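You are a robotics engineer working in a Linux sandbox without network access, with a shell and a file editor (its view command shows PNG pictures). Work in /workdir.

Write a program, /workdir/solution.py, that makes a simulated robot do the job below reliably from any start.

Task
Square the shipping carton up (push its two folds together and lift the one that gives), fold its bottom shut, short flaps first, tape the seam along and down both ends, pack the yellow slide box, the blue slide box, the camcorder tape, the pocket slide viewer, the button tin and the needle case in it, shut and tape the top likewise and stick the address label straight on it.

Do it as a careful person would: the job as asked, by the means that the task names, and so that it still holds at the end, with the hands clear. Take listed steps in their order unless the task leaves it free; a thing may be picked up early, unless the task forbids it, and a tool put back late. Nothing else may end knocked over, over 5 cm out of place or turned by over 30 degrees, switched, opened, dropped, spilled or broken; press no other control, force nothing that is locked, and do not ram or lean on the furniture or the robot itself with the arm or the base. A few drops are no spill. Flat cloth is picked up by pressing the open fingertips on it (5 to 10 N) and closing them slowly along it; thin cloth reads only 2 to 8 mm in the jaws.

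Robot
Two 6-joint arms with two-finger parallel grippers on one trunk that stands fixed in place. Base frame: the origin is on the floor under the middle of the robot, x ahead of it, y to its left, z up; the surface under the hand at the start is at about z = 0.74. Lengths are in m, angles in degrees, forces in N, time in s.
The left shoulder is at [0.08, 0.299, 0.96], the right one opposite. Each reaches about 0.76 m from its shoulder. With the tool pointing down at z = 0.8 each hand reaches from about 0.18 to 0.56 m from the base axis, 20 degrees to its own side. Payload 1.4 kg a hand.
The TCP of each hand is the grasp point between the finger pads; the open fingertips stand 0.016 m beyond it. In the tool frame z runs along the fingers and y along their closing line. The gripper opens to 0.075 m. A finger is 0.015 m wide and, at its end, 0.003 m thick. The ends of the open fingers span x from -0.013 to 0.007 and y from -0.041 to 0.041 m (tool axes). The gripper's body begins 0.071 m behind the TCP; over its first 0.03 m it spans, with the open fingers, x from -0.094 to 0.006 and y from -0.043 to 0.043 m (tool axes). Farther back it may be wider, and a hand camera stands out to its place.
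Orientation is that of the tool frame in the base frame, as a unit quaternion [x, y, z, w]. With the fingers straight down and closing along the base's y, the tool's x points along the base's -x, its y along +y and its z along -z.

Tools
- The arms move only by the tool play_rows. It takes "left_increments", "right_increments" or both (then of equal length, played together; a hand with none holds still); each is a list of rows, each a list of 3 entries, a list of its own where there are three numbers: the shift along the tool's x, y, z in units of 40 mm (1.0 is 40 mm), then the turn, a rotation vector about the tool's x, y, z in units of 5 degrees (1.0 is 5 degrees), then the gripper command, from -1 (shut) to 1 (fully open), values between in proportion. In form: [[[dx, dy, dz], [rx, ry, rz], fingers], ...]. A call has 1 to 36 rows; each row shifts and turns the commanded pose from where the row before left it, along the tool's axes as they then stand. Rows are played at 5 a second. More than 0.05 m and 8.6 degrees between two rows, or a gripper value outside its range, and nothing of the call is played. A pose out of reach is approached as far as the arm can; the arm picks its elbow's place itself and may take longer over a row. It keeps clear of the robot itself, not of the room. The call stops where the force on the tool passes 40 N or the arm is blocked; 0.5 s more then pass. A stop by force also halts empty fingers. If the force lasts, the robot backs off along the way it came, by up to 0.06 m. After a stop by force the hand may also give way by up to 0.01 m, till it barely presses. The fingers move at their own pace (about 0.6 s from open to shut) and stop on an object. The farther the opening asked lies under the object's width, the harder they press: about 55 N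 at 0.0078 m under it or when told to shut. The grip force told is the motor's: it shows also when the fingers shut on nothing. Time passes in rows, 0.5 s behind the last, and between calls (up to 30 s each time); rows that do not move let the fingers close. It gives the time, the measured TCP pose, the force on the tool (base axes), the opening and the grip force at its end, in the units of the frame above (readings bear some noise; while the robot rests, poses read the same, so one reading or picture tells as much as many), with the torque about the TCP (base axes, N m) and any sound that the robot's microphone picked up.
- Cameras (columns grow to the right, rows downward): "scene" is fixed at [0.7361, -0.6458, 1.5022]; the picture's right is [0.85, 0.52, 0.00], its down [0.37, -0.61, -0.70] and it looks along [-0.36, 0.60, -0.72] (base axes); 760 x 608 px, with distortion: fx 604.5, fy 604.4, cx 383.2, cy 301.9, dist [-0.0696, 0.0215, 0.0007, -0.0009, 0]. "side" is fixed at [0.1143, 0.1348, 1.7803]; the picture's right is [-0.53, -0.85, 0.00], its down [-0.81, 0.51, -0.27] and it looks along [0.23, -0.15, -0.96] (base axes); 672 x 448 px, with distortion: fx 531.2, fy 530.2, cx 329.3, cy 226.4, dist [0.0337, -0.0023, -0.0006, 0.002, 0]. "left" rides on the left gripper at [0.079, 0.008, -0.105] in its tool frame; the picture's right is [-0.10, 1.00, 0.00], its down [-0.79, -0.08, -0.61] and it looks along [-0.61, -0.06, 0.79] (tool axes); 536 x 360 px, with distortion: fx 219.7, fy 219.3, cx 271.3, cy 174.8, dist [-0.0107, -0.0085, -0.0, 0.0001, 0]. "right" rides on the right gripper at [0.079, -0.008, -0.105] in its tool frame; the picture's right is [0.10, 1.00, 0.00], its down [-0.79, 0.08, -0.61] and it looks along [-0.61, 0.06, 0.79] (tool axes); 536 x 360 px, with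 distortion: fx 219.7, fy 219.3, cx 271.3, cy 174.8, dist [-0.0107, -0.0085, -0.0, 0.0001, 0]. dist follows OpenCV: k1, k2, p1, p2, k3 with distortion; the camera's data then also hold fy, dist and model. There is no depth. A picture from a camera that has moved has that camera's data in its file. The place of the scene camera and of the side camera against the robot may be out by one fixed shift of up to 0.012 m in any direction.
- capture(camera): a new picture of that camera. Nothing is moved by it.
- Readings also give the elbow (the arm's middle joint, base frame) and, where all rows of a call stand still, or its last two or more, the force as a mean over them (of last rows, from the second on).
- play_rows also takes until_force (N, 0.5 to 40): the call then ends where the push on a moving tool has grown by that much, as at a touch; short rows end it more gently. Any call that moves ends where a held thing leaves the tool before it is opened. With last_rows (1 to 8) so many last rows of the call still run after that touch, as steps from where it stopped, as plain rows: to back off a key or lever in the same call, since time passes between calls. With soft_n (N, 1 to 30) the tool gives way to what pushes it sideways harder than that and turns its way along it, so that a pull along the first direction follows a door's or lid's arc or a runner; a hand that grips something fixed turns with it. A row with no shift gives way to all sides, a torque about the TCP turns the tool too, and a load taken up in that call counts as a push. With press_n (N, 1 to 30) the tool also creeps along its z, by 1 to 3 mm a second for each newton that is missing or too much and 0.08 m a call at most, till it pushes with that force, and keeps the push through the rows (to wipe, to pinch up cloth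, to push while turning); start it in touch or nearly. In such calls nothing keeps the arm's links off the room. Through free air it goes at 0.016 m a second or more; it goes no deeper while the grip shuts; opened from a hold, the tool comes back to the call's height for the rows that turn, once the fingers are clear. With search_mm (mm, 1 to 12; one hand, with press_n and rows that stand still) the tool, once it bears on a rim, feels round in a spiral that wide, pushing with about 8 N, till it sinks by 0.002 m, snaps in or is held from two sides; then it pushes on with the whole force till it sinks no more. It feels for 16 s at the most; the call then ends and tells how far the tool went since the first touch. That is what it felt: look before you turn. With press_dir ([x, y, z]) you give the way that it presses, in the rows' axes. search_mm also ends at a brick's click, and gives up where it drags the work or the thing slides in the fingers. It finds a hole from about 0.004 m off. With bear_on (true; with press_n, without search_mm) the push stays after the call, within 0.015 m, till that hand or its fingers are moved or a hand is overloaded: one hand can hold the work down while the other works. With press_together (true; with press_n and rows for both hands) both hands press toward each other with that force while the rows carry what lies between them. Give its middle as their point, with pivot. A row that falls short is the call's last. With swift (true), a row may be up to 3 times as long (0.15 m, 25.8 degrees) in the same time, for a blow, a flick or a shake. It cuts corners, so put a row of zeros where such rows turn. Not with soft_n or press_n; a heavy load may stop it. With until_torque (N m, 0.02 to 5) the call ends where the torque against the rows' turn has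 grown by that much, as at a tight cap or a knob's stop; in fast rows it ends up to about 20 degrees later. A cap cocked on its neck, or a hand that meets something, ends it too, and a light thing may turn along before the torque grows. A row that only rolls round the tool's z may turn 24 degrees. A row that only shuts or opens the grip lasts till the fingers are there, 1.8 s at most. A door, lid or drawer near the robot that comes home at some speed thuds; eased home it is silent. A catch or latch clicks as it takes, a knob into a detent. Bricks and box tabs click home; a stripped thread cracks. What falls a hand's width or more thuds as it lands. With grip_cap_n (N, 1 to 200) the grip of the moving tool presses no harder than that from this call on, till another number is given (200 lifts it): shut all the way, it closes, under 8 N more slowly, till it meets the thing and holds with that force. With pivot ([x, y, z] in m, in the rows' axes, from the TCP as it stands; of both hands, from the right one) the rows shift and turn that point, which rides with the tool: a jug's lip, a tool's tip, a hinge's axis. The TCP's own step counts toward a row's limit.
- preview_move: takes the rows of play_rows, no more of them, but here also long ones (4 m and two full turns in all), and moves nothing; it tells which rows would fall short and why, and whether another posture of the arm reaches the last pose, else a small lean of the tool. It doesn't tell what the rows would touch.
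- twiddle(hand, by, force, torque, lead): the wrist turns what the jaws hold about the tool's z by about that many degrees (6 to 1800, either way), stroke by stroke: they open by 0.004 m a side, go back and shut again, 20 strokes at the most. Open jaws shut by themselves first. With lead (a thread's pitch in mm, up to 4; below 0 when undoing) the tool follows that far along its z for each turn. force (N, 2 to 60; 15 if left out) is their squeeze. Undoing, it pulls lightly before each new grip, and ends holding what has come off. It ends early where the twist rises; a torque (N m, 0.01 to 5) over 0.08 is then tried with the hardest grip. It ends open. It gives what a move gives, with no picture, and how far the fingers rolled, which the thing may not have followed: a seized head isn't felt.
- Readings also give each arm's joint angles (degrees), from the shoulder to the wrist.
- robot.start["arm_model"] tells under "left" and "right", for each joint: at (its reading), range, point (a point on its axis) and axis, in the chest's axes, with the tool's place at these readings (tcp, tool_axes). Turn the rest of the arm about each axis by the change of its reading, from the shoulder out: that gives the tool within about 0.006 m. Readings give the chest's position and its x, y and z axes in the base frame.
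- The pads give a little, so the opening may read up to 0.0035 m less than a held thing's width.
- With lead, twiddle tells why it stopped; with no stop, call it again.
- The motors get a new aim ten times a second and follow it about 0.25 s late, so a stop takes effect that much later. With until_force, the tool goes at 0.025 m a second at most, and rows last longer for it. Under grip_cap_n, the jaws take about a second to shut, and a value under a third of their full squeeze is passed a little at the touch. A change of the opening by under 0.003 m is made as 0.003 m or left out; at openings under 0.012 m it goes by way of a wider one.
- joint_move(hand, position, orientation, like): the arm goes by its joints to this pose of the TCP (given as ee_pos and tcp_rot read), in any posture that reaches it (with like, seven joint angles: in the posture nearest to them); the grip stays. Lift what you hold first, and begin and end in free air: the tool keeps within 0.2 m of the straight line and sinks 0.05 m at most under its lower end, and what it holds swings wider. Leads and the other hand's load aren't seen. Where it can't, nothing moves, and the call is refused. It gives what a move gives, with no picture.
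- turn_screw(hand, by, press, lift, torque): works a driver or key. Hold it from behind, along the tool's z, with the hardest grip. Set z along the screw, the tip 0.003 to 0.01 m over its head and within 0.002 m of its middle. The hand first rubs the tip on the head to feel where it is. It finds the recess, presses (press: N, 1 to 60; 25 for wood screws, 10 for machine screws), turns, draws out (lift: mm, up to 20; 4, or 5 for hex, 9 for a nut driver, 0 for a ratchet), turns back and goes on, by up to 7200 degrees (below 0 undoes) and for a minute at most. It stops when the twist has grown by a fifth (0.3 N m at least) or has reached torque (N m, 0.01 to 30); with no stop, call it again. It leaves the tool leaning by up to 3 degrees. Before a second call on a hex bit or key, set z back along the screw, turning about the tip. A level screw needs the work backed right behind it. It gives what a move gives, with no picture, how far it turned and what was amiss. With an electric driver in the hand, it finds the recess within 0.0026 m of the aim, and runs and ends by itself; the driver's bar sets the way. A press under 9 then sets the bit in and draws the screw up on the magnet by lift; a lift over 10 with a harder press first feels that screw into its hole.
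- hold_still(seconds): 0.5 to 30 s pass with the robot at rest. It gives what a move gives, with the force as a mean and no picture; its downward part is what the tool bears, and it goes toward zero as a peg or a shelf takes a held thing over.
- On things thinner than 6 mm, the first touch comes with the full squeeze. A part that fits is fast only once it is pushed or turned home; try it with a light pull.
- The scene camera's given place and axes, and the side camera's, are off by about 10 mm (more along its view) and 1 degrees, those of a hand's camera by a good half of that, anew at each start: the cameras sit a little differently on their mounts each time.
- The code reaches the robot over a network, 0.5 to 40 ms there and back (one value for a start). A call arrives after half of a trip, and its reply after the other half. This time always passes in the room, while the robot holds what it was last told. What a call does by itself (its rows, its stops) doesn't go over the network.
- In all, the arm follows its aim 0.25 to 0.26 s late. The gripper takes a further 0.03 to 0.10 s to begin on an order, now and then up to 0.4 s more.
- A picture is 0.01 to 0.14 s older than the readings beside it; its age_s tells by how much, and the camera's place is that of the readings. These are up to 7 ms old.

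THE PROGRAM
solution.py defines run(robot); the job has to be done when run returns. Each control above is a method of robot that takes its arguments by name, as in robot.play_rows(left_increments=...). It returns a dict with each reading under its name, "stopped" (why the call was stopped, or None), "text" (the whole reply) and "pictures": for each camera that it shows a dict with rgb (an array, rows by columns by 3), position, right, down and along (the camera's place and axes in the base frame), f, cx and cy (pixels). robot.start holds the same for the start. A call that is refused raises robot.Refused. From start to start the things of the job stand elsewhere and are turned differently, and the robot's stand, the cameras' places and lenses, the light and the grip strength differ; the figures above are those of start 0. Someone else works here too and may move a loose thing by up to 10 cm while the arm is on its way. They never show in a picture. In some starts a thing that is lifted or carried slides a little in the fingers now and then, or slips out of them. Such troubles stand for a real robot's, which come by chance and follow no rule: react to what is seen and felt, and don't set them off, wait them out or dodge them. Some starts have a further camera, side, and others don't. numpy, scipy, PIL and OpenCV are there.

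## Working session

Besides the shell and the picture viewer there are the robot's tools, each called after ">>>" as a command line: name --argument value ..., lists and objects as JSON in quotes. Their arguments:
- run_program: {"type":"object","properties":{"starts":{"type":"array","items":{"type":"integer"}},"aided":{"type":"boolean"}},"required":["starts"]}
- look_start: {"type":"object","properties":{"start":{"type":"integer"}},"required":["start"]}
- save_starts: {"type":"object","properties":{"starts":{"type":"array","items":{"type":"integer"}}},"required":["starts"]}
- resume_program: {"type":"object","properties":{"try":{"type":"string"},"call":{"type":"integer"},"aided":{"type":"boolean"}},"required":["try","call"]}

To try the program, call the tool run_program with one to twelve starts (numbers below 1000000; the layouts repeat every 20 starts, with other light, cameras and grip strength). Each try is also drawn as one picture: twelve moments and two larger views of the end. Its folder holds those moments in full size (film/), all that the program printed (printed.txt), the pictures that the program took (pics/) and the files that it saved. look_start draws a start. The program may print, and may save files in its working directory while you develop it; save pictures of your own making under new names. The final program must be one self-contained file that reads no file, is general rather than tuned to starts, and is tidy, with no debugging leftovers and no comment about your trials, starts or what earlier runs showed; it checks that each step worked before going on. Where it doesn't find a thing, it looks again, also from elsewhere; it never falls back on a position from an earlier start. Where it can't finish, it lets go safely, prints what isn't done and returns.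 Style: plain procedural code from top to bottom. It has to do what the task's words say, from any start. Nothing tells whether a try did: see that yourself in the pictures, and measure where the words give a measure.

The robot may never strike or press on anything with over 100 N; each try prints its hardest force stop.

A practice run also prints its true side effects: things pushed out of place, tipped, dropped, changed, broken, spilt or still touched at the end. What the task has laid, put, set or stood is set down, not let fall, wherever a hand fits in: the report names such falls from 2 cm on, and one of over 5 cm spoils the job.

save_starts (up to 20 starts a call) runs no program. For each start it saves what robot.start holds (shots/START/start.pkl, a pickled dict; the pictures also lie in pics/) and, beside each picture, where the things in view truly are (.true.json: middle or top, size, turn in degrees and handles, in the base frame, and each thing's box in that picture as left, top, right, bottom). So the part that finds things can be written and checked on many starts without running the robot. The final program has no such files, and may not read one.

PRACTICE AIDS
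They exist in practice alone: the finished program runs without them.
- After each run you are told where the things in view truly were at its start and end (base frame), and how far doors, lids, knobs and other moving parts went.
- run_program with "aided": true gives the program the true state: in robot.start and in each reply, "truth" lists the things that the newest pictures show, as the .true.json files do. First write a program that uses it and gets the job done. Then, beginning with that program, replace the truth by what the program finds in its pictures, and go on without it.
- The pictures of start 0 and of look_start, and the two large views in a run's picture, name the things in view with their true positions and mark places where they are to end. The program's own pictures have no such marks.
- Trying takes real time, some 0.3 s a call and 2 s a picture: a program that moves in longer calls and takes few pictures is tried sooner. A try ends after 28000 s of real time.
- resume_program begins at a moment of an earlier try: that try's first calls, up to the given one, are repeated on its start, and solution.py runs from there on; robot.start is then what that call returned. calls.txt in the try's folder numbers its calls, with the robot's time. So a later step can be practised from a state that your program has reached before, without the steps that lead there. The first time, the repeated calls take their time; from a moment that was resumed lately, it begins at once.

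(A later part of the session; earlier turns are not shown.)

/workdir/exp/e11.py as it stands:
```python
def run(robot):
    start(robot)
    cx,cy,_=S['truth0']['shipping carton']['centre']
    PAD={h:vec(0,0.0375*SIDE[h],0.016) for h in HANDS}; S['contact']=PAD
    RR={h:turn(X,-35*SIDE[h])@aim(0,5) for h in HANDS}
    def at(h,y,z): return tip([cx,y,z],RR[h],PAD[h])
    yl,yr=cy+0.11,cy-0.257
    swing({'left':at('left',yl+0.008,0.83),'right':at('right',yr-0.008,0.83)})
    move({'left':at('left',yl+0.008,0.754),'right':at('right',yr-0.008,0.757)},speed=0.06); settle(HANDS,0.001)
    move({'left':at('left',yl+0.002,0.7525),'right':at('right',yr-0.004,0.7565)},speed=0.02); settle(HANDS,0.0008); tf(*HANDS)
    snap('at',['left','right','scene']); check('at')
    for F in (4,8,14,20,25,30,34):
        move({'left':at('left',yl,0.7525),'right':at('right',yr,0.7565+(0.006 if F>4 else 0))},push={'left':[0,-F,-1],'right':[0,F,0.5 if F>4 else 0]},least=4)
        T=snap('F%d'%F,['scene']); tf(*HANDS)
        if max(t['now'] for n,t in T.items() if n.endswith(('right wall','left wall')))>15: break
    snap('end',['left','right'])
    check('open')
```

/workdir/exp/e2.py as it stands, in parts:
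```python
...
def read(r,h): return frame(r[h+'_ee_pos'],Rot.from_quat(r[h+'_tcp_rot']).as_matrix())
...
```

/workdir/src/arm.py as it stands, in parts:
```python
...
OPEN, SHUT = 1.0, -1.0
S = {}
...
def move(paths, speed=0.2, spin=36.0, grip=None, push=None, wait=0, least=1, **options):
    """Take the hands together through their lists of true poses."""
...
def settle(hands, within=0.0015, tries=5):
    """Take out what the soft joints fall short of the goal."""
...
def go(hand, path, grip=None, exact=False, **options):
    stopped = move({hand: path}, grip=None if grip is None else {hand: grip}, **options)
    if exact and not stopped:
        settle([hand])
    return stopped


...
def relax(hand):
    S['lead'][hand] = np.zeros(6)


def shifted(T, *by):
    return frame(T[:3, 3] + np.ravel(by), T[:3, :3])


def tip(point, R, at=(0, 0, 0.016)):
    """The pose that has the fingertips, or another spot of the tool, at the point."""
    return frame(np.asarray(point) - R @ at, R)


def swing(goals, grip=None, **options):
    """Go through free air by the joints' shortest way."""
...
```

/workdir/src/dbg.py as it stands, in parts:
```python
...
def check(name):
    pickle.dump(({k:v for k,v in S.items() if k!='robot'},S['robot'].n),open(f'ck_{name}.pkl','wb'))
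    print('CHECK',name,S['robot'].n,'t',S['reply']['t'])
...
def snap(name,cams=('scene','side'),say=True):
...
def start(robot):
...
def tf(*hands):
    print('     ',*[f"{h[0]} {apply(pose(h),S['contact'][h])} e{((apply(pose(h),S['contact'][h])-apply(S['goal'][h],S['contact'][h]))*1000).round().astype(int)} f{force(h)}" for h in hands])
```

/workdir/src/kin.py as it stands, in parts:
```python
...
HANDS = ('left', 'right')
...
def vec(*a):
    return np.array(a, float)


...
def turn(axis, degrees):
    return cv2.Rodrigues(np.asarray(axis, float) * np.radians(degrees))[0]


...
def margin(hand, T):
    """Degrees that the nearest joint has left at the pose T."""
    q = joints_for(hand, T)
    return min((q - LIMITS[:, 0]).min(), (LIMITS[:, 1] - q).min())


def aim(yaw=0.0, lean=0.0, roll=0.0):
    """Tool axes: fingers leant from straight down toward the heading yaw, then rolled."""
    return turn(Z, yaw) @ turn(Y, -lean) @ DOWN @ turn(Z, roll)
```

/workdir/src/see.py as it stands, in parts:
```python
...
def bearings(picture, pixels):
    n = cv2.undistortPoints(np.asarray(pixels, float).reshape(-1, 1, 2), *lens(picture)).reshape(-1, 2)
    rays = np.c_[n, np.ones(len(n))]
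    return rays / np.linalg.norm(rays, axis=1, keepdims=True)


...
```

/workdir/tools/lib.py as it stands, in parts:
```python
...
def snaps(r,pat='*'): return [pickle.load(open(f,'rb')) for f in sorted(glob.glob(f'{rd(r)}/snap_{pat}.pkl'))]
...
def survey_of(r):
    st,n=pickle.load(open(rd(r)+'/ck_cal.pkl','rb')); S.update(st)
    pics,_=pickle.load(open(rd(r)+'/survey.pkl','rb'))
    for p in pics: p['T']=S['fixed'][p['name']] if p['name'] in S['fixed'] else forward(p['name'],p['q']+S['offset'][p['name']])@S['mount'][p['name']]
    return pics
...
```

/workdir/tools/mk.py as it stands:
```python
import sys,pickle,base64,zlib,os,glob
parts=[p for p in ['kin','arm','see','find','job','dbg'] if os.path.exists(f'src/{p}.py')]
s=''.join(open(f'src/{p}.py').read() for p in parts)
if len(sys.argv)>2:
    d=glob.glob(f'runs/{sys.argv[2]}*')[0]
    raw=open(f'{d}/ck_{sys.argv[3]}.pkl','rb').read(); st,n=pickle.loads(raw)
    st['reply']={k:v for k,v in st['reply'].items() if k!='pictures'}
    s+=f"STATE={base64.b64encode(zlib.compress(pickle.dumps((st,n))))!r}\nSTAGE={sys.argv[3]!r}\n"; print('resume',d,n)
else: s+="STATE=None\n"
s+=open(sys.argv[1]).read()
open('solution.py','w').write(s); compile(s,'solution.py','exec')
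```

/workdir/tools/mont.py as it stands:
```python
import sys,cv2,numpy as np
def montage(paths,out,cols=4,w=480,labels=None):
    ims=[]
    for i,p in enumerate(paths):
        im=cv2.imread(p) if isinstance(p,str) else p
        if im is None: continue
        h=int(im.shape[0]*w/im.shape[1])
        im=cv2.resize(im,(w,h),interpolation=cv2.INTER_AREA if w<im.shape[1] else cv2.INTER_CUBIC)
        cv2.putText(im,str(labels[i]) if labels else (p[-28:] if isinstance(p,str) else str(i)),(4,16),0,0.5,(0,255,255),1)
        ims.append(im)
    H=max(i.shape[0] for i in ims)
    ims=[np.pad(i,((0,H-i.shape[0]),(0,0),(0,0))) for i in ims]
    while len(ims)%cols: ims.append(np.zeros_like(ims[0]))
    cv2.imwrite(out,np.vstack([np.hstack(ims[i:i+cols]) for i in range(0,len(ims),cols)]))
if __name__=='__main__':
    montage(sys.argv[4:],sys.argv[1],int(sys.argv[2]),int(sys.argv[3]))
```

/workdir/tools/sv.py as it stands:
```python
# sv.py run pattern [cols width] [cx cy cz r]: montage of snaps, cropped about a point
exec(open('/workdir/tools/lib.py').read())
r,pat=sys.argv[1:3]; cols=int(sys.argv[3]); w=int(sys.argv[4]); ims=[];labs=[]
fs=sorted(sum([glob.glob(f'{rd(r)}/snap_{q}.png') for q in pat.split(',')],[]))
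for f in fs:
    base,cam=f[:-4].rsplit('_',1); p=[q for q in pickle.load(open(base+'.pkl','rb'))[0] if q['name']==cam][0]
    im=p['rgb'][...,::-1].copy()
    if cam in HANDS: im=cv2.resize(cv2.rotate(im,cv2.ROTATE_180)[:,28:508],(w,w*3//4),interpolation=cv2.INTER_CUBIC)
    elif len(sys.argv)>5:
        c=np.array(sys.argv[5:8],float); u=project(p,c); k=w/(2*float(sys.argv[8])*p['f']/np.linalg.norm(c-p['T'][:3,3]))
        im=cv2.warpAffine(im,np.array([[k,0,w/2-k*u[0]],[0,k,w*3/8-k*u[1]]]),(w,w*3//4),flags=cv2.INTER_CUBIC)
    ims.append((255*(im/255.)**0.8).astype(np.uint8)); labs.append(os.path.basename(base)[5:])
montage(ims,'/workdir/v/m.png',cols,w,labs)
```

View /workdir/v/m.png

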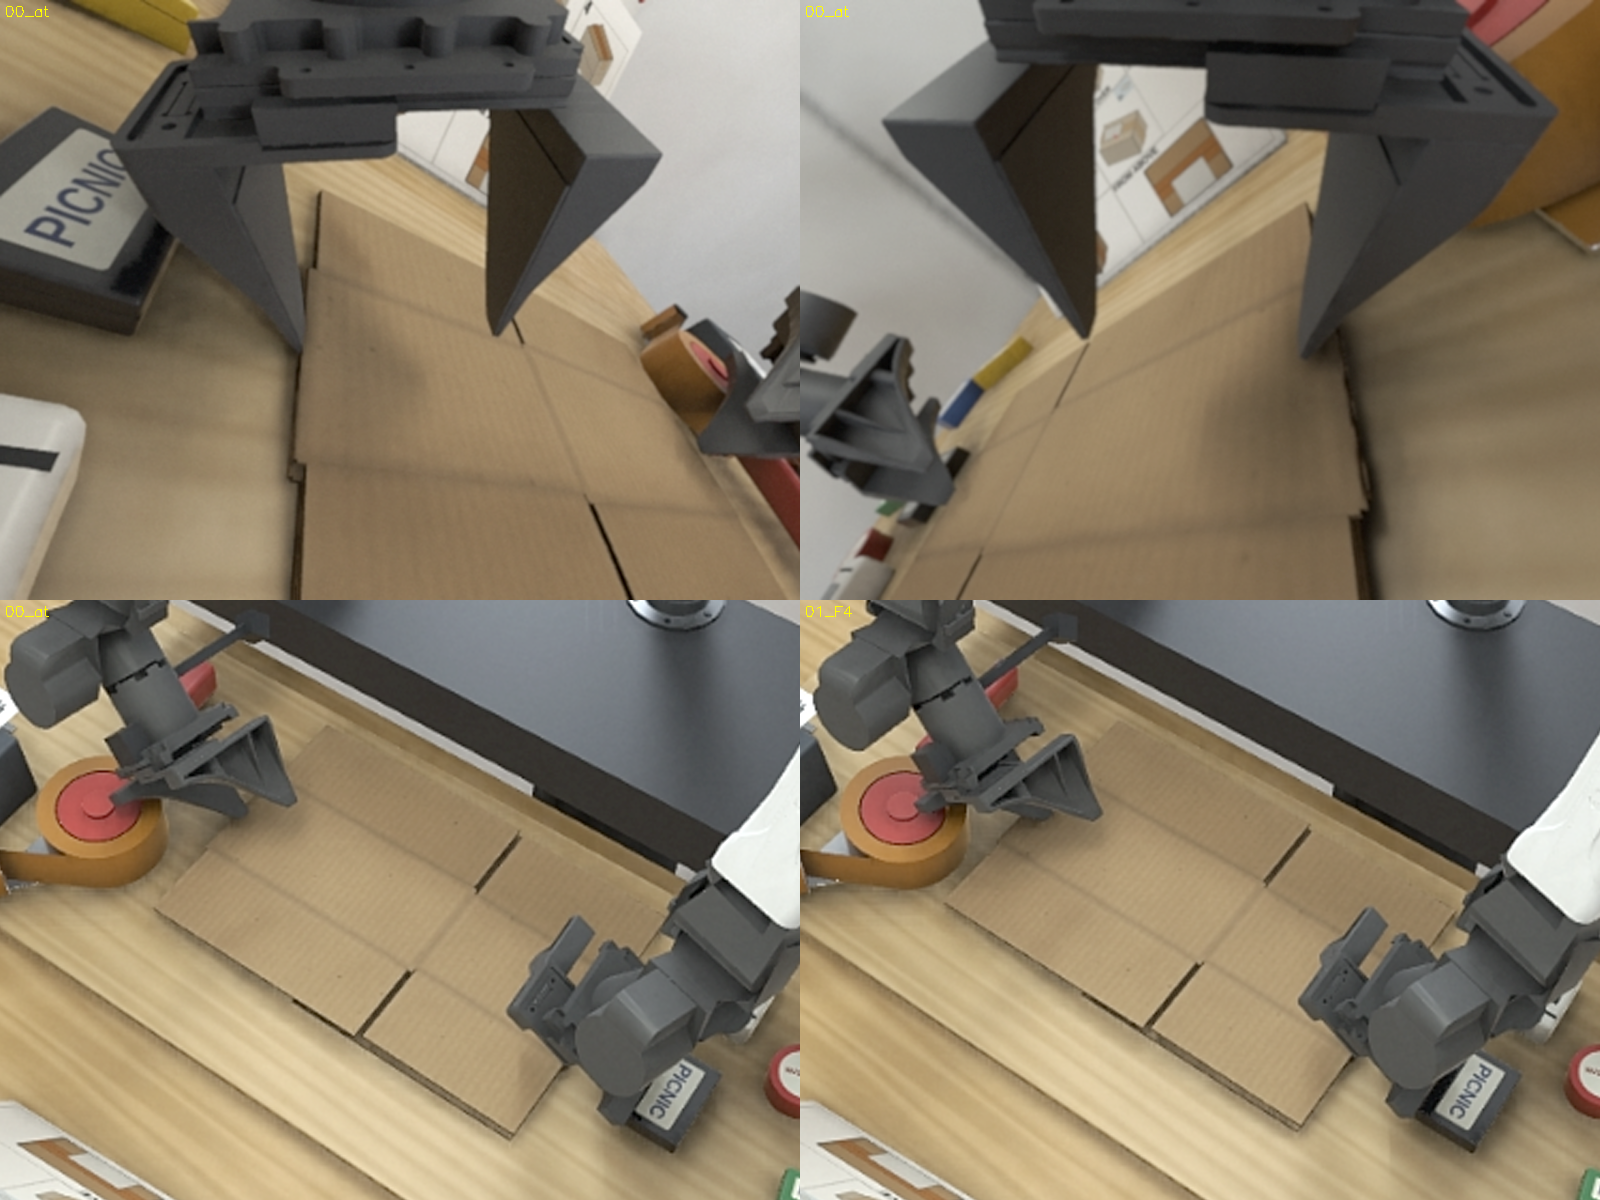

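```bash
cd /workdir && cat > /tmp/a.py <<'E'
exec(open('/workdir/tools/lib.py').read())
survey_of('005')
pics,T,P,rep=snaps('021','00*')[0]
p=dict(pics[0],T=S['mount']['left'])
def px(u,v): return [535-(u*480/800+28),359-v*360/600]
for u,v in ((660,155),(585,155),(497,335),(113,143),(205,163),(300,350),(257,110),(395,115),(395,155),(195,60),(577,65),(255,60),(520,55)):
    r=p['T'][:3,:3]@bearings(p,px(u,v))[0]; e=p['T'][:3,3]; print(u,v,(e+r*(0.004-e[0])/r[0])*1000)
E
python3 /tmp/a.py; sed -i 's/-35\*SIDE\[h\])@aim(0,5)/-18*SIDE[h])@aim(0,0)/; s/tip(\[cx,y,z\]/tip([cx-0.022,y,z]/' exp/e11.py; sed -i "s/0.757)},speed=0.06/0.755)},speed=0.06/; s/yr-0.004,0.7565/yr-0.004,0.7525/; s/yl+0.002,0.7525/yl+0.002,0.7515/; s/at('left',yl,0.7525),'right':at('right',yr,0.7565+(0.006 if F>4 else 0))/at('left',yl,0.750),'right':at('right',yr,0.7525+(0.003 if F>8 else 0))/; s/-F,-1\]/-F,-3]/; s/0.5 if F>4 else 0\]/0]/" exp/e11.py; python3 tools/mk.py exp/e11.py 005 cal
```

```text
660 155 [  4.    -63.514 -61.119]
585 155 [  4.    -43.527 -61.813]
497 335 [  4.    -40.351  16.518]
113 143 [  4.     61.478 -69.529]
205 163 [  4.     44.807 -63.976]
300 350 [ 4.    39.165 16.216]
257 110 [  4.     30.547 -74.75 ]
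395 115 [  4.      2.789 -72.707]
395 155 [  4.      2.668 -63.768]
195 60 [  4.     39.067 -83.919]
577 65 [  4.    -33.391 -81.393]
255 60 [  4.     28.523 -83.545]
520 55 [  4.    -21.145 -83.267]
resume runs/005_start14 51
```

>>> resume_program --try "005_start14" --call 51 --aided true

```text
start 14: the program ran to its end; ended at 89 s after 30 calls; force stops 0; side effects: keep carton is still touched; keep carton right is still touched; keep carton left is still touched; picture: runs/022_start14/film.png
truly, at the start (base frame, m): shipping carton middle [0.313, 0.042, 0.751], turned -90.0 degrees; yellow slide box middle [0.533, 0.291, 0.762], turned 116.0 degrees; shipping carton inside top [0.271, 0.042, 0.827], turned -90.0 degrees; blue slide box middle [0.485, 0.381, 0.764], turned 169.0 degrees; camcorder tape middle [0.336, 0.228, 0.758], turned 0.0 degrees; pocket slide viewer middle [0.231, 0.227, 0.766], turned -90.0 degrees; button tin middle [0.268, 0.307, 0.762], turned -74.0 degrees; needle case middle [0.345, 0.374, 0.759], turned 103.0 degrees; address label middle [0.421, -0.457, 0.824], turned -90.0 degrees; shipping carton back bottom flap middle [0.227, -0.108, 0.76], turned to 0.0 degrees (shut 90.0, open 0.0); shipping carton back wall middle [0.314, -0.107, 0.76], turned to 178.0 degrees (shut 90.0, open 0.0); shipping carton front bottom flap middle [0.226, 0.042, 0.751], turned to 0.0 degrees (shut 90.0, open 0.0); packing board middle [0.343, -0.062, 0.744], turned -90.0 degrees; shipping carton left bottom flap middle [0.23, 0.077, 0.757], turned to 0.0 degrees (shut 90.0, open 0.0); shipping carton left wall middle [0.312, 0.078, 0.757], turned to 2.0 degrees (shut 90.0, open 0.0); shipping carton right bottom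 flap middle [0.232, -0.143, 0.753], turned to -0.0 degrees (shut 90.0, open 0.0)
truly, at the end (base frame, m): shipping carton middle [0.315, 0.036, 0.751], turned -92.0 degrees; yellow slide box middle [0.533, 0.291, 0.762], turned 116.0 degrees; shipping carton inside top [0.273, 0.037, 0.827], turned -92.0 degrees; blue slide box middle [0.485, 0.381, 0.764], turned 169.0 degrees; camcorder tape middle [0.336, 0.228, 0.758], turned 0.0 degrees; pocket slide viewer middle [0.231, 0.227, 0.766], turned -90.0 degrees; button tin middle [0.268, 0.307, 0.762], turned -74.0 degrees; needle case middle [0.345, 0.374, 0.759], turned 103.0 degrees; address label middle [0.421, -0.457, 0.824], turned -90.0 degrees; shipping carton left wall middle [0.316, 0.071, 0.757], turned to 2.0 degrees (shut 90.0, open 0.0); shipping carton right wall middle [0.309, -0.15, 0.753], turned to 2.0 degrees (shut 90.0, open 0.0); shipping carton right bottom flap middle [0.227, -0.147, 0.753], turned to -0.0 degrees (shut 90.0, open 0.0); shipping carton left bottom flap middle [0.233, 0.073, 0.757], turned to 0.0 degrees (shut 90.0, open 0.0); shipping carton back wall middle [0.31, -0.114, 0.76], turned to 178.0 degrees (shut 90.0, open 0.0); shipping carton back bottom flap middle [0.224, -0.112, 0.76], turned to 0.0 degrees (shut 90.0, open 0.0); shipping carton front bottom flap middle [0.228, 0.038, 0.751], turned to 0.0 degrees (shut 90.0, open 0.0)
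truly, parts that move: shipping carton back bottom flap turns from 90 (shut) to 0 (open) degrees: 0 at the start, 0 to 0 on the way, 0 at the end; shipping carton back wall turns from 90 (shut) to 0 (open) degrees: 178 at the start, 177.9 to 178 on the way, 178 at the end; shipping carton front bottom flap turns from 90 (shut) to 0 (open) degrees: 0 at the start, 0 to 0 on the way, 0 at the end; shipping carton left bottom flap turns from 90 (shut) to 0 (open) degrees: 0 at the start, 0 to 0 on the way, 0 at the end; shipping carton left wall turns from 90 (shut) to 0 (open) degrees: 2 at the start, 2 to 2.1 on the way, 2 at the end; shipping carton right bottom flap turns from 90 (shut) to 0 (open) degrees: -0 at the start, -0 to -0 on the way, -0 at the end; shipping carton right wall turns from 90 (shut) to 0 (open) degrees: 2 at the start, 2 to 2.1 on the way, 2 at the end; shipping carton right top flap turns from 90 (shut) to 0 (open) degrees: -0 at the start, -0 to -0 on the way, -0 at the end
      l [0.293 0.153 0.753] e[ 2 -1  1] f[-0.7 -1.8 -6.2] r [ 0.29  -0.219  0.753] e[-1  0  1] f[-0.   0.6  0. ]
0 at [0.313, 0.038, 0.751] -89.0 0 lw=2 rw=2 rbf=0 lbf=0 bw=178 bbf=0 ltf=0
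CHECK at 65 t 77.8
1 F4 [0.313, 0.038, 0.751] -89.0 0 lw=2 rw=2 rbf=0 lbf=0 bw=178 bbf=0 ltf=0
      l [0.293 0.152 0.753] e[2 0 3] f[ -0.7  -6.4 -11. ] r [ 0.29  -0.219  0.753] e[-1 -4  0] f[ 0.2  5.2 -0.3]
2 F8 [0.313, 0.038, 0.751] -89.0 0 lw=2 rw=2 rbf=0 lbf=0 bw=178 bbf=0 ltf=0
      l [0.293 0.152 0.753] e[2 0 3] f[ -0.6 -10.3 -10.6] r [ 0.29  -0.219  0.753] e[-1 -4  0] f[ 0.3  9.1 -0.3]
3 F14 [0.313, 0.038, 0.751] -89.0 0 lw=2 rw=2 rbf=0 lbf=0 bw=178 bbf=0 ltf=0
      l [0.293 0.152 0.753] e[2 0 3] f[ -0.7 -16.2 -10.3] r [ 0.289 -0.218  0.755] e[-2 -3 -1] f[ 0.6 14.2  4.7]
4 F20 [0.313, 0.038, 0.752] -89.0 1 lw=2 rw=2 rbf=0 lbf=0 bw=178 bbf=0 fbf=0
      l [0.292 0.151 0.753] e[ 1 -1  3] f[ -0.7 -22.2 -10.1] r [ 0.289 -0.217  0.756] e[-2 -2  1] f[ 0.7 20.2  4.1]
5 F25 [0.313, 0.038, 0.752] -89.0 1 lw=2 rw=2 rbf=0 lbf=0 bw=177 bbf=0 fbf=0
      l [0.292 0.151 0.753] e[ 1 -1  3] f[ -0.7 -27.2 -10. ] r [ 0.289 -0.218  0.756] e[-2 -3  1] f[ 0.7 25.2  3.9]
  STOP 76 stopped in row 4 (right hand): the arm was blocked (hand on something outside); the commanded pose is now the measured one
6 F30 [0.313, 0.038, 0.751] -89.0 0 lw=2 rw=2 rbf=0 lbf=0 bw=178 bbf=0 fbf=0
      l [0.289 0.157 0.753] e[0 0 0] f[0. 0. 0.] r [ 0.285 -0.226  0.756] e[0 0 0] f[0. 0. 0.]
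  STOP 78 stopped in row 8 (right hand): the arm was blocked (hand on something outside); the commanded pose is now the measured one
7 F34 [0.315, 0.036, 0.751] -92.0 0 lw=2 rw=2 rbf=0 lbf=0 bw=178 bbf=0 fbf=0
      l [0.292 0.159 0.753] e[0 0 0] f[0. 0. 0.] r [ 0.277 -0.229  0.756] e[0 0 0] f[0. 0. 0.]
8 end [0.315, 0.036, 0.751] -92.0 0 lw=2 rw=2 rbf=0 lbf=0 bw=178 bbf=0 fbf=0
CHECK open 81 t 89.0
```

```bash
cd /workdir
cat > /tmp/a.py <<'E'
exec(open('/workdir/tools/lib.py').read())
for cy in (-0.102,-0.05,0,0.042,0.1,0.183):
    print(cy,[[int(margin('left',tip([0.446,cy+dy,0.7525],turn(X,-s)@aim(0,-7)))) for s in (0,15,30,40)] for dy in (-0.02,0.02)])
E
python3 /tmp/a.py
cat > exp/e10.py <<'E'
def run(robot):
    start(robot)
    cx,cy,_=S['truth0']['shipping carton']['centre']
    S['contact']={'left':vec(0.006,0.003,0.016),'right':vec(0,-0.0375,0.016)}; R='right'
    RL=turn(X,-25)@aim(0,-8)
    xr=cx+0.112; yl=cy-0.015
    def L(x,z): return tip([x,yl,z],RL,S['contact']['left'])
    def P(y,z,l): return tip([xr,y,z],turn(X,l)@aim(0,0),S['contact'][R])
    swing({'left':L(cx+0.135,0.79),'right':P(cy-0.263,0.82,11)},grip={'left':SHUT})
    move({'left':L(cx+0.130,0.761),'right':P(cy-0.263,0.756,11)},speed=0.08); settle(HANDS,0.001)
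    move({'left':L(cx+0.116,0.7585),R:P(cy-0.259,0.753,17)},speed=0.02); settle(['left'],0.001)
    move({'left':L(cx+0.115,0.7535)},speed=0.02,push={'left':[-1,0,-16]},least=5); tf(*HANDS)
    snap('c',['left','right','scene'])
    check('pin')
    for a in (2,6,12,20,30,40,50,60):
        c,s=np.cos(np.radians(a)),np.sin(np.radians(a))
        move({R:P(cy-0.107-0.147*c,0.746+0.147*s,min(28,15+a)),'left':S['goal']['left']},speed=0.04,push={R:[0,5 if a<3 else 7,0],'left':[-1,-5,-16]},least=4); snap('lift%d'%a,['scene']); tf(*HANDS)
    check('open')
    for a in (55,50,40,30,20):
        c,s=np.cos(np.radians(a)),np.sin(np.radians(a))
        move({R:P(cy-0.110-0.15*c,0.744+0.15*s,28)},speed=0.04,least=4); snap('back%d'%a,['scene']); tf(R)
    check('back')
E
python3 tools/mk.py exp/e10.py 005 cal
```

```text
-0.102 [[-6, -6, -6, 19], [-6, -6, 17, 33]]
-0.05 [[-6, -6, 22, 36], [-6, 7, 35, 44]]
0 [[-6, 14, 37, 46], [-6, 27, 41, 48]]
0.042 [[-6, 27, 41, 48], [15, 30, 41, 47]]
0.1 [[18, 31, 41, 45], [23, 33, 39, 42]]
0.183 [[26, 33, 37, 37], [29, 33, 33, 32]]
resume runs/005_start14 51
```

>>> resume_program --try "005_start14" --call 51 --aided true

```text
start 14: the program ran to its end; ended at 97 s after 39 calls; force stops 0; side effects: keep carton front top is still touched; picture: runs/023_start14/film.png
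truly, at the start (base frame, m): shipping carton middle [0.313, 0.042, 0.751], turned -90.0 degrees; yellow slide box middle [0.533, 0.291, 0.762], turned 116.0 degrees; shipping carton inside top [0.271, 0.042, 0.827], turned -90.0 degrees; blue slide box middle [0.485, 0.381, 0.764], turned 169.0 degrees; camcorder tape middle [0.336, 0.228, 0.758], turned 0.0 degrees; pocket slide viewer middle [0.231, 0.227, 0.766], turned -90.0 degrees; button tin middle [0.268, 0.307, 0.762], turned -74.0 degrees; needle case middle [0.345, 0.374, 0.759], turned 103.0 degrees; address label middle [0.421, -0.457, 0.824], turned -90.0 degrees; shipping carton back bottom flap middle [0.227, -0.108, 0.76], turned to 0.0 degrees (shut 90.0, open 0.0); shipping carton back wall middle [0.314, -0.107, 0.76], turned to 178.0 degrees (shut 90.0, open 0.0); shipping carton front bottom flap middle [0.226, 0.042, 0.751], turned to 0.0 degrees (shut 90.0, open 0.0); packing board middle [0.343, -0.062, 0.744], turned -90.0 degrees; shipping carton left bottom flap middle [0.23, 0.077, 0.757], turned to 0.0 degrees (shut 90.0, open 0.0); shipping carton left wall middle [0.312, 0.078, 0.757], turned to 2.0 degrees (shut 90.0, open 0.0); shipping carton right bottom flap middle [0.232, -0.143, 0.753], turned to -0.0 degrees (shut 90.0, open 0.0)
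truly, at the end (base frame, m): yellow slide box middle [0.533, 0.29, 0.762], turned 116.0 degrees; shipping carton inside top [0.266, 0.041, 0.828], turned -88.0 degrees; blue slide box middle [0.485, 0.381, 0.764], turned 169.0 degrees; camcorder tape middle [0.336, 0.228, 0.758], turned 0.0 degrees; pocket slide viewer middle [0.231, 0.227, 0.766], turned -90.0 degrees; button tin middle [0.268, 0.307, 0.762], turned -74.0 degrees; needle case middle [0.345, 0.374, 0.759], turned 103.0 degrees; address label middle [0.421, -0.457, 0.824], turned -90.0 degrees; shipping carton front top flap middle [0.394, 0.044, 0.751], turned to -0.2 degrees (shut 90.0, open 0.0); shipping carton left top flap middle [0.389, 0.083, 0.775], turned to 1.1 degrees (shut 90.0, open 0.0); shipping carton right top flap middle [0.396, -0.138, 0.772], turned to 0.7 degrees (shut 90.0, open 0.0); shipping carton back top flap middle [0.399, -0.1, 0.797], turned to -1.3 degrees (shut 90.0, open 0.0); packing board middle [0.343, -0.062, 0.744], turned -90.0 degrees; shipping carton right wall middle [0.314, -0.141, 0.771], turned to 15.9 degrees (shut 90.0, open 0.0); red tape gun middle [0.354, -0.315, 0.778], turned 5.0 degrees; shipping carton left wall middle [0.307, 0.08, 0.775], turned to 15.9 degrees (shut 90.0, open 0.0)
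truly, parts that move: shipping carton back bottom flap turns from 90 (shut) to 0 (open) degrees: 0 at the start, 0 to 0 on the way, 0 at the end; shipping carton back wall turns from 90 (shut) to 0 (open) degrees: 178 at the start, 124.8 to 178 on the way, 164.1 at the end; shipping carton front bottom flap turns from 90 (shut) to 0 (open) degrees: 0 at the start, 0 to 0 on the way, 0 at the end; shipping carton left bottom flap turns from 90 (shut) to 0 (open) degrees: 0 at the start, 0 to 0 on the way, 0 at the end; shipping carton left wall turns from 90 (shut) to 0 (open) degrees: 2 at the start, 2 to 55.2 on the way, 15.9 at the end; shipping carton right bottom flap turns from 90 (shut) to 0 (open) degrees: -0 at the start, -0 to -0 on the way, -0 at the end; shipping carton right wall turns from 90 (shut) to 0 (open) degrees: 2 at the start, 2 to 55.2 on the way, 15.9 at the end; shipping carton right top flap turns from 90 (shut) to 0 (open) degrees: -0 at the start, -0.1 to 0.7 on the way, 0.7 at the end
      l [0.428 0.03  0.752] e[ 0  3 -2] f[ -0.9  -0.8 -15.1] r [ 0.427 -0.217  0.755] e[2 0 2] f[-0.1  0.2 -0.4]
0 c [0.308, 0.042, 0.751] -88.0 0 ftf=0 rtf=0 ltf=0 btf=0 rw=2
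CHECK pin 64 t 78.7
1 lift2 [0.308, 0.042, 0.751] -88.0 0 ftf=0 rtf=0 ltf=0 btf=0 rw=2 bw=178
      l [0.427 0.03  0.752] e[-1  3 -2] f[ -1.2  -5.6 -15.2] r [ 0.427 -0.204  0.756] e[2 8 5] f[-0.3  3.9 -3. ]
2 lift6 [0.308, 0.042, 0.751] -88.0 0 ftf=0 rtf=0 ltf=0 btf=0 rw=4 bw=175
      l [0.427 0.03  0.752] e[-1  3 -2] f[ -1.2  -5.6 -15.2] r [ 0.427 -0.204  0.762] e[2 7 1] f[-0.3  4.8  4. ]
3 lift12 None None None ftf=0 rtf=0 ltf=0 btf=0 rw=9 bw=170
      l [0.427 0.03  0.752] e[-1  3 -2] f[ -1.2  -5.6 -15.2] r [ 0.426 -0.202  0.775] e[ 1  7 -1] f[-0.5  4.3  4.7]
4 lift20 None None None ftf=0 rtf=0 ltf=0 btf=0 rw=18 bw=161 lw=18
      l [0.427 0.03  0.752] e[-1  3 -2] f[ -1.2  -5.6 -15.2] r [ 0.427 -0.196  0.798] e[2 7 2] f[-0.1  4.6  3.7]
5 lift30 None None None ftf=0 rtf=0 ltf=0 btf=0 rw=30 bw=150 lw=30
      l [0.427 0.03  0.752] e[-1  3 -2] f[ -1.1  -5.6 -15.2] r [ 0.426 -0.184  0.825] e[1 9 6] f[-0.4  4.9  2. ]
6 lift40 None None None ftf=0 btf=0 rtf=0 ltf=0 rw=41 bw=138 lw=41
      l [0.427 0.03  0.752] e[-1  3 -2] f[ -1.1  -5.6 -15.2] r [ 0.426 -0.167  0.848] e[ 1 11  8] f[-0.3  4.4  1.5]
7 lift50 None None None ftf=1 btf=0 rtf=0 ltf=0 bw=127 rw=52 lw=52
      l [0.427 0.03  0.752] e[-1  3 -2] f[ -1.1  -5.6 -15.2] r [ 0.427 -0.145  0.867] e[ 2 15  9] f[-0.1  3.6  1.6]
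8 lift60 None None None ftf=1 btf=-3 rtf=0 ltf=1 bw=124 rw=55 lw=55
      l [0.427 0.029 0.752] e[-1  2 -2] f[ -1.1  -5.6 -15.2] r [ 0.426 -0.139  0.875] e[ 1 -1  2] f[-0.6  5.9  1.6]
CHECK open 80 t 90.1
9 back55 None None None ftf=0 ltf=1 btf=-1 rtf=0 bw=155 lw=24 rw=24
      r [ 0.424 -0.158  0.866] e[-1 -4 -1] f[ 0.1 -0.3  2.5]
10 back50 None None None ftf=0 ltf=1 btf=-1 rtf=0 lw=15 bw=164 rw=15
      r [ 0.426 -0.167  0.861] e[ 1 -3  2] f[0.2 0.2 1.2]
11 back40 None None None ftf=0 ltf=1 btf=-1 rtf=0 lw=15 bw=164 rw=15
      r [ 0.427 -0.184  0.843] e[ 2 -2  3] f[-0.   0.5 -0.9]
12 back30 None None None ftf=0 ltf=1 rtf=0 btf=-1 lw=15 rw=15 bw=164
      r [ 0.428 -0.199  0.823] e[ 3 -1  4] f[ 0.2  0.6 -0.6]
13 back20 None None None ftf=0 ltf=1 rtf=0 btf=-1 rw=15 lw=15
      r [ 0.428 -0.209  0.799] e[3 0 4] f[-0.   0.5 -0.8]
CHECK back 90 t 97.0
```

```bash
cd /workdir
cat > exp/e12.py <<'E'
def run(robot):
    start(robot)
    cx,cy=0.308,0.042; R='right'; Lh='left'
    move({Lh:S['goal'][Lh]},least=3)
    move({Lh:[shifted(S['goal'][Lh],0.015,0,0.004),shifted(S['goal'][Lh],0.01,0.05,0.08)]},speed=0.1); relax(Lh); relax(R)
    RL=turn(X,-45)@aim(0,0)
    def L(y,z): return tip([cx-0.004,y,z],RL,S['contact']['left'])
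    def P(y,z,l=25): return tip([cx+0.004,y,z],turn(X,l)@aim(0,0),S['contact'][R])
    def arc(a,out=0):
        c,s=np.cos(np.radians(a)),np.sin(np.radians(a))
        return P(cy-0.107-0.14*c-out,0.744+0.14*s)
    move({Lh:[L(cy+0.12,0.82),L(cy+0.117,0.755)],R:[P(cy-0.26,0.83),P(cy-0.26,0.785)]},speed=0.08); settle([Lh])
    snap('at',['scene']); check('at')
    for seq,wait in (((18,30,45,60,75,90),0),((45,60,75,90),8),((50,70,90,105),0),((60,80,100,120),0)):
        for a in seq:
            F=10 if a<35 else 4
            move({R:arc(a),Lh:L(cy+0.11,0.753)},speed=0.06,push={R:[0,F,-F*a/150],Lh:[0,-F,-2]},least=3)
        snap('push%d'%a,['scene']); tf(*HANDS)
        if wait: S['reply']=S['robot'].hold_still(seconds=wait)
        check('p%d'%a)
        move({R:[arc(b,0.004) for b in np.linspace(a,a-50,6)],Lh:L(cy+0.112,0.753)},speed=0.05); snap('rel',['scene']); tf(R)
    check('back')
E
python3 tools/mk.py exp/e12.py 023 back
```

```text
resume runs/023_start14 90
```

>>> resume_program --try "023_start14" --call 90 --aided true

```text
start 14: the program ran to its end; ended at 151 s after 35 calls; force stops 0; side effects: none; picture: runs/024_start14/film.png
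truly, at the start (base frame, m): shipping carton middle [0.313, 0.042, 0.751], turned -90.0 degrees; yellow slide box middle [0.533, 0.291, 0.762], turned 116.0 degrees; shipping carton inside top [0.271, 0.042, 0.827], turned -90.0 degrees; blue slide box middle [0.485, 0.381, 0.764], turned 169.0 degrees; camcorder tape middle [0.336, 0.228, 0.758], turned 0.0 degrees; pocket slide viewer middle [0.231, 0.227, 0.766], turned -90.0 degrees; button tin middle [0.268, 0.307, 0.762], turned -74.0 degrees; needle case middle [0.345, 0.374, 0.759], turned 103.0 degrees; address label middle [0.421, -0.457, 0.824], turned -90.0 degrees; shipping carton back bottom flap middle [0.227, -0.108, 0.76], turned to 0.0 degrees (shut 90.0, open 0.0); shipping carton back wall middle [0.314, -0.107, 0.76], turned to 178.0 degrees (shut 90.0, open 0.0); shipping carton front bottom flap middle [0.226, 0.042, 0.751], turned to 0.0 degrees (shut 90.0, open 0.0); packing board middle [0.343, -0.062, 0.744], turned -90.0 degrees; shipping carton left bottom flap middle [0.23, 0.077, 0.757], turned to 0.0 degrees (shut 90.0, open 0.0); shipping carton left wall middle [0.312, 0.078, 0.757], turned to 2.0 degrees (shut 90.0, open 0.0); shipping carton right bottom flap middle [0.232, -0.143, 0.753], turned to -0.0 degrees (shut 90.0, open 0.0)
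truly, at the end (base frame, m): shipping carton middle [0.305, 0.025, 0.751], turned -93.0 degrees; yellow slide box middle [0.533, 0.29, 0.762], turned 116.0 degrees; shipping carton inside top [0.263, 0.028, 0.827], turned -93.0 degrees; blue slide box middle [0.485, 0.381, 0.764], turned 169.0 degrees; camcorder tape middle [0.336, 0.228, 0.758], turned 0.0 degrees; pocket slide viewer middle [0.231, 0.227, 0.766], turned -90.0 degrees; button tin middle [0.268, 0.307, 0.762], turned -74.0 degrees; needle case middle [0.345, 0.374, 0.759], turned 103.0 degrees; address label middle [0.421, -0.457, 0.824], turned -90.0 degrees; shipping carton left wall middle [0.311, 0.121, 0.826], turned to 77.9 degrees (shut 90.0, open 0.0); shipping carton right wall middle [0.297, -0.102, 0.826], turned to 77.9 degrees (shut 90.0, open 0.0); shipping carton back wall middle [0.303, -0.006, 0.901], turned to 102.1 degrees (shut 90.0, open 0.0); shipping carton right top flap middle [0.38, -0.106, 0.826], turned to 0.7 degrees (shut 90.0, open 0.0); shipping carton left bottom flap middle [0.228, 0.126, 0.826], turned to 0.0 degrees (shut 90.0, open 0.0); shipping carton left top flap middle [0.393, 0.115, 0.826], turned to 1.4 degrees (shut 90.0, open 0.0); shipping carton back top flap middle [0.389, -0.011, 0.902], turned to -1.1 degrees (shut 90.0, open 0.0)
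truly, parts that move: shipping carton back bottom flap turns from 90 (shut) to 0 (open) degrees: 0 at the start, 0 to 0 on the way, 0 at the end; shipping carton back wall turns from 90 (shut) to 0 (open) degrees: 178 at the start, 45 to 178 on the way, 102.1 at the end; shipping carton front bottom flap turns from 90 (shut) to 0 (open) degrees: 0 at the start, 0 to 0 on the way, 0 at the end; shipping carton left bottom flap turns from 90 (shut) to 0 (open) degrees: 0 at the start, 0 to 0 on the way, 0 at the end; shipping carton left wall turns from 90 (shut) to 0 (open) degrees: 2 at the start, 2 to 135 on the way, 77.9 at the end; shipping carton right bottom flap turns from 90 (shut) to 0 (open) degrees: -0 at the start, -0 to -0 on the way, -0 at the end; shipping carton right wall turns from 90 (shut) to 0 (open) degrees: 2 at the start, 2 to 135 on the way, 77.9 at the end; shipping carton right top flap turns from 90 (shut) to 0 (open) degrees: -0 at the start, -0.1 to 0.7 on the way, 0.7 at the end
0 at [0.308, 0.041, 0.751] -88.0 0 rw=15 lw=15 bw=164 rbf=0 ltf=0 rtf=0 lbf=0
CHECK at 94 t 104.0
1 push90 [0.311, 0.044, 0.769] -89.0 9 rw=67 lw=67 bw=112 ltf=0 rbf=0 rtf=0 bbf=0
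      l [0.304 0.164 0.748] e[ 0 12 -5] f[ -0.1 -11.9  -7.1] r [ 0.311 -0.089  0.897] e[ -1 -24  13] f[ -0.7  11.1 -16.6]
CHECK p90 101 t 110.8
2 rel [0.307, 0.037, 0.753] -90.0 1 rw=38 bw=141 lw=38 rbf=0 rtf=0 ltf=0 bbf=0
      r [ 0.309 -0.177  0.829] e[-3 -1 -5] f[ 0.1 -0.1  1.1]
3 push90 [0.313, 0.035, 0.77] -90.0 10 lw=77 rw=77 bw=102 ltf=0 lbf=0 rbf=0 rtf=0
      l [0.302 0.156 0.748] e[-2  4 -5] f[-0.2 -6.5 -3.4] r [ 0.314 -0.079  0.901] e[  2 -14  17] f[ -0.5  10.1 -16.6]
CHECK p90 109 t 127.8
4 rel [0.309, 0.033, 0.751] -90.0 0 rw=43 bw=136 lw=43 rbf=0 rtf=0 lbf=0 ltf=0
      r [ 0.31  -0.177  0.831] e[-2 -1 -3] f[-0.1  0.3 -1.2]
5 push105 [0.308, 0.024, 0.754] -92.0 2 lw=116 bw=63 rw=116 lbf=0 ltf=2 rtf=0 btf=-1
      l [0.301 0.151 0.749] e[-3 -1 -4] f[-0.2 -4.  -1.9] r [ 0.313 -0.03   0.874] e[ 1 -1 -6] f[-0.2  3.7 -2.4]
CHECK p105 116 t 137.1
6 rel [0.307, 0.029, 0.751] -92.0 0 rw=57 bw=122 lw=57 rtf=0 btf=-1 lbf=0 ltf=1
      r [ 0.31  -0.15   0.855] e[-2 -1 -4] f[ 0.3 -0.4  2.9]
7 push120 [0.307, 0.009, 0.76] -93.0 5 lw=135 bw=45 rw=135 lbf=0 ltf=3 btf=-1 rtf=0
      l [0.303 0.154 0.748] e[-1  2 -5] f[-0.6 -5.8 -3.5] r [ 0.311 -0.015  0.856] e[ -1 -20  -9] f[-0.4  6.9 -4.1]
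CHECK p120 123 t 146.9
8 rel [0.305, 0.025, 0.751] -93.0 0 lw=77 rw=77 bw=102 rtf=0 lbf=0 ltf=1 btf=-1
      r [ 0.31  -0.118  0.872] e[-2 -1 -4] f[ 0.  -0.7  2.7]
CHECK back 125 t 150.8
```

```bash
cd /workdir && cat > exp/e13.py <<'E'
def run(robot):
    start(robot)
    R='right'; Lh='left'; cx,cy=0.308,0.030
    RL=turn(X,-55)@aim(0,0)
    def L(y,z): return tip([cx-0.004,y,z],RL,S['contact']['left'])
    def P(y,z,l=35): return tip([cx+0.004,y,z],turn(X,l)@aim(0,0),S['contact'][R])
    def arc(a,out=0):
        c,s=np.cos(np.radians(a)),np.sin(np.radians(a))
        return P(cy-0.107-0.14*c-out,0.750+0.14*s)
    def rel(a):
        move({R:[arc(b,0.004) for b in np.linspace(a,90,3)]+[shifted(arc(90),0,-0.07,0)],Lh:L(cy+0.13,0.755)},speed=0.05); snap('rel',['scene']); tf(R)
    rel(105); check('r116')
    S['reply']=S['robot'].hold_still(seconds=10); snap('wait',['scene'])
    for a in (80,100,115,130):
        move({R:arc(a),Lh:L(cy+0.11,0.753)},speed=0.06,push={R:[0,2,-2*a/150],Lh:[0,-3,-2]},least=3)
    snap('push',['scene']); tf(*HANDS)
    rel(130)
    go(Lh,[shifted(S['goal'][Lh],0,0.01,0.1)]); snap('look',['left','right','scene','side'])
    check('r135')
E
python3 tools/mk.py exp/e13.py 024 p105
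```

```text
resume runs/024_start14 116
```

>>> resume_program --try "024_start14" --call 116 --aided true

```text
start 14: the program ran to its end; ended at 162 s after 16 calls; force stops 0; side effects: none; picture: runs/025_start14/film.png
truly, at the start (base frame, m): shipping carton middle [0.313, 0.042, 0.751], turned -90.0 degrees; yellow slide box middle [0.533, 0.291, 0.762], turned 116.0 degrees; shipping carton inside top [0.271, 0.042, 0.827], turned -90.0 degrees; blue slide box middle [0.485, 0.381, 0.764], turned 169.0 degrees; camcorder tape middle [0.336, 0.228, 0.758], turned 0.0 degrees; pocket slide viewer middle [0.231, 0.227, 0.766], turned -90.0 degrees; button tin middle [0.268, 0.307, 0.762], turned -74.0 degrees; needle case middle [0.345, 0.374, 0.759], turned 103.0 degrees; address label middle [0.421, -0.457, 0.824], turned -90.0 degrees; shipping carton back bottom flap middle [0.227, -0.108, 0.76], turned to 0.0 degrees (shut 90.0, open 0.0); shipping carton back wall middle [0.314, -0.107, 0.76], turned to 178.0 degrees (shut 90.0, open 0.0); shipping carton front bottom flap middle [0.226, 0.042, 0.751], turned to 0.0 degrees (shut 90.0, open 0.0); packing board middle [0.343, -0.062, 0.744], turned -90.0 degrees; shipping carton left bottom flap middle [0.23, 0.077, 0.757], turned to 0.0 degrees (shut 90.0, open 0.0); shipping carton left wall middle [0.312, 0.078, 0.757], turned to 2.0 degrees (shut 90.0, open 0.0); shipping carton right bottom flap middle [0.232, -0.143, 0.753], turned to -0.0 degrees (shut 90.0, open 0.0)
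truly, at the end (base frame, m): shipping carton middle [0.307, 0.019, 0.751], turned -90.0 degrees; yellow slide box middle [0.533, 0.29, 0.762], turned 116.0 degrees; shipping carton inside top [0.265, 0.019, 0.827], turned -90.0 degrees; blue slide box middle [0.485, 0.381, 0.764], turned 169.0 degrees; camcorder tape middle [0.332, 0.212, 0.758], turned 0.0 degrees; pocket slide viewer middle [0.231, 0.227, 0.766], turned -90.0 degrees; button tin middle [0.268, 0.307, 0.762], turned -74.0 degrees; needle case middle [0.345, 0.374, 0.759], turned 103.0 degrees; address label middle [0.421, -0.457, 0.824], turned -90.0 degrees; shipping carton back wall middle [0.307, -0.095, 0.852], turned to 139.7 degrees (shut 90.0, open 0.0); shipping carton back top flap middle [0.393, -0.096, 0.852], turned to -1.1 degrees (shut 90.0, open 0.0); shipping carton back bottom flap middle [0.22, -0.095, 0.852], turned to 0.0 degrees (shut 90.0, open 0.0); shipping carton left wall middle [0.308, 0.073, 0.803], turned to 40.3 degrees (shut 90.0, open 0.0); shipping carton right wall middle [0.306, -0.15, 0.8], turned to 40.3 degrees (shut 90.0, open 0.0); shipping carton left top flap middle [0.39, 0.072, 0.802], turned to 1.3 degrees (shut 90.0, open 0.0); shipping carton left bottom flap middle [0.225, 0.074, 0.803], turned to 0.0 degrees (shut 90.0, open 0.0)
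truly, parts that move: shipping carton back bottom flap turns from 90 (shut) to 0 (open) degrees: 0 at the start, 0 to 0 on the way, 0 at the end; shipping carton back wall turns from 90 (shut) to 0 (open) degrees: 178 at the start, 63.4 to 178 on the way, 139.7 at the end; shipping carton front bottom flap turns from 90 (shut) to 0 (open) degrees: 0 at the start, 0 to 0.1 on the way, 0.1 at the end; shipping carton left bottom flap turns from 90 (shut) to 0 (open) degrees: 0 at the start, 0 to 0 on the way, 0 at the end; shipping carton left wall turns from 90 (shut) to 0 (open) degrees: 2 at the start, 2 to 116.6 on the way, 40.3 at the end; shipping carton right bottom flap turns from 90 (shut) to 0 (open) degrees: -0 at the start, -0 to -0 on the way, -0 at the end; shipping carton front top flap turns from 90 (shut) to 0 (open) degrees: -0.2 at the start, -0.2 to 0.1 on the way, 0.1 at the end; shipping carton left top flap turns from 90 (shut) to 0 (open) degrees: 1.1 at the start, 0.8 to 2.8 on the way, 1.3 at the end
0 rel [0.311, 0.039, 0.751] -92.0 0 lw=55 bw=124 rw=55 lbf=0 ltf=1 btf=-1 bbf=0
      r [ 0.309 -0.148  0.887] e[-3 -1 -3] f[-0.2 -1.1  3. ]
CHECK r116 118 t 140.5
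1 wait [0.311, 0.039, 0.751] -92.0 0 lw=55 bw=125 rw=55 lbf=0 ltf=1 btf=-1 bbf=0
2 push [0.308, 0.019, 0.751] -91.0 0 lw=41 ltf=1 lbf=0 bw=138 ftf=0 fbf=0 btf=-1
      l [0.3   0.139 0.75 ] e[-4 -1 -3] f[ 0.6 -3.2 -1.8] r [0.313 0.018 0.859] e[1 5 1] f[-0.1  1.4 -2.4]
3 rel [0.307, 0.019, 0.751] -90.0 0 bw=139 lw=40 btf=-1 bbf=0 ltf=1 rw=40 lbf=0
      r [ 0.309 -0.149  0.887] e[-3 -2 -3] f[-0.3 -0.9  3. ]
4 look [0.307, 0.019, 0.751] -90.0 0 bw=139 btf=-1 bbf=0 lw=40 rw=40 ltf=1 lbf=0
CHECK r135 132 t 162.2
```

```bash
cd /workdir && python3 tools/sv.py 025 '02*,04*' 3 560 0.31 0.02 0.85 0.3
```

```text
(no output)
```

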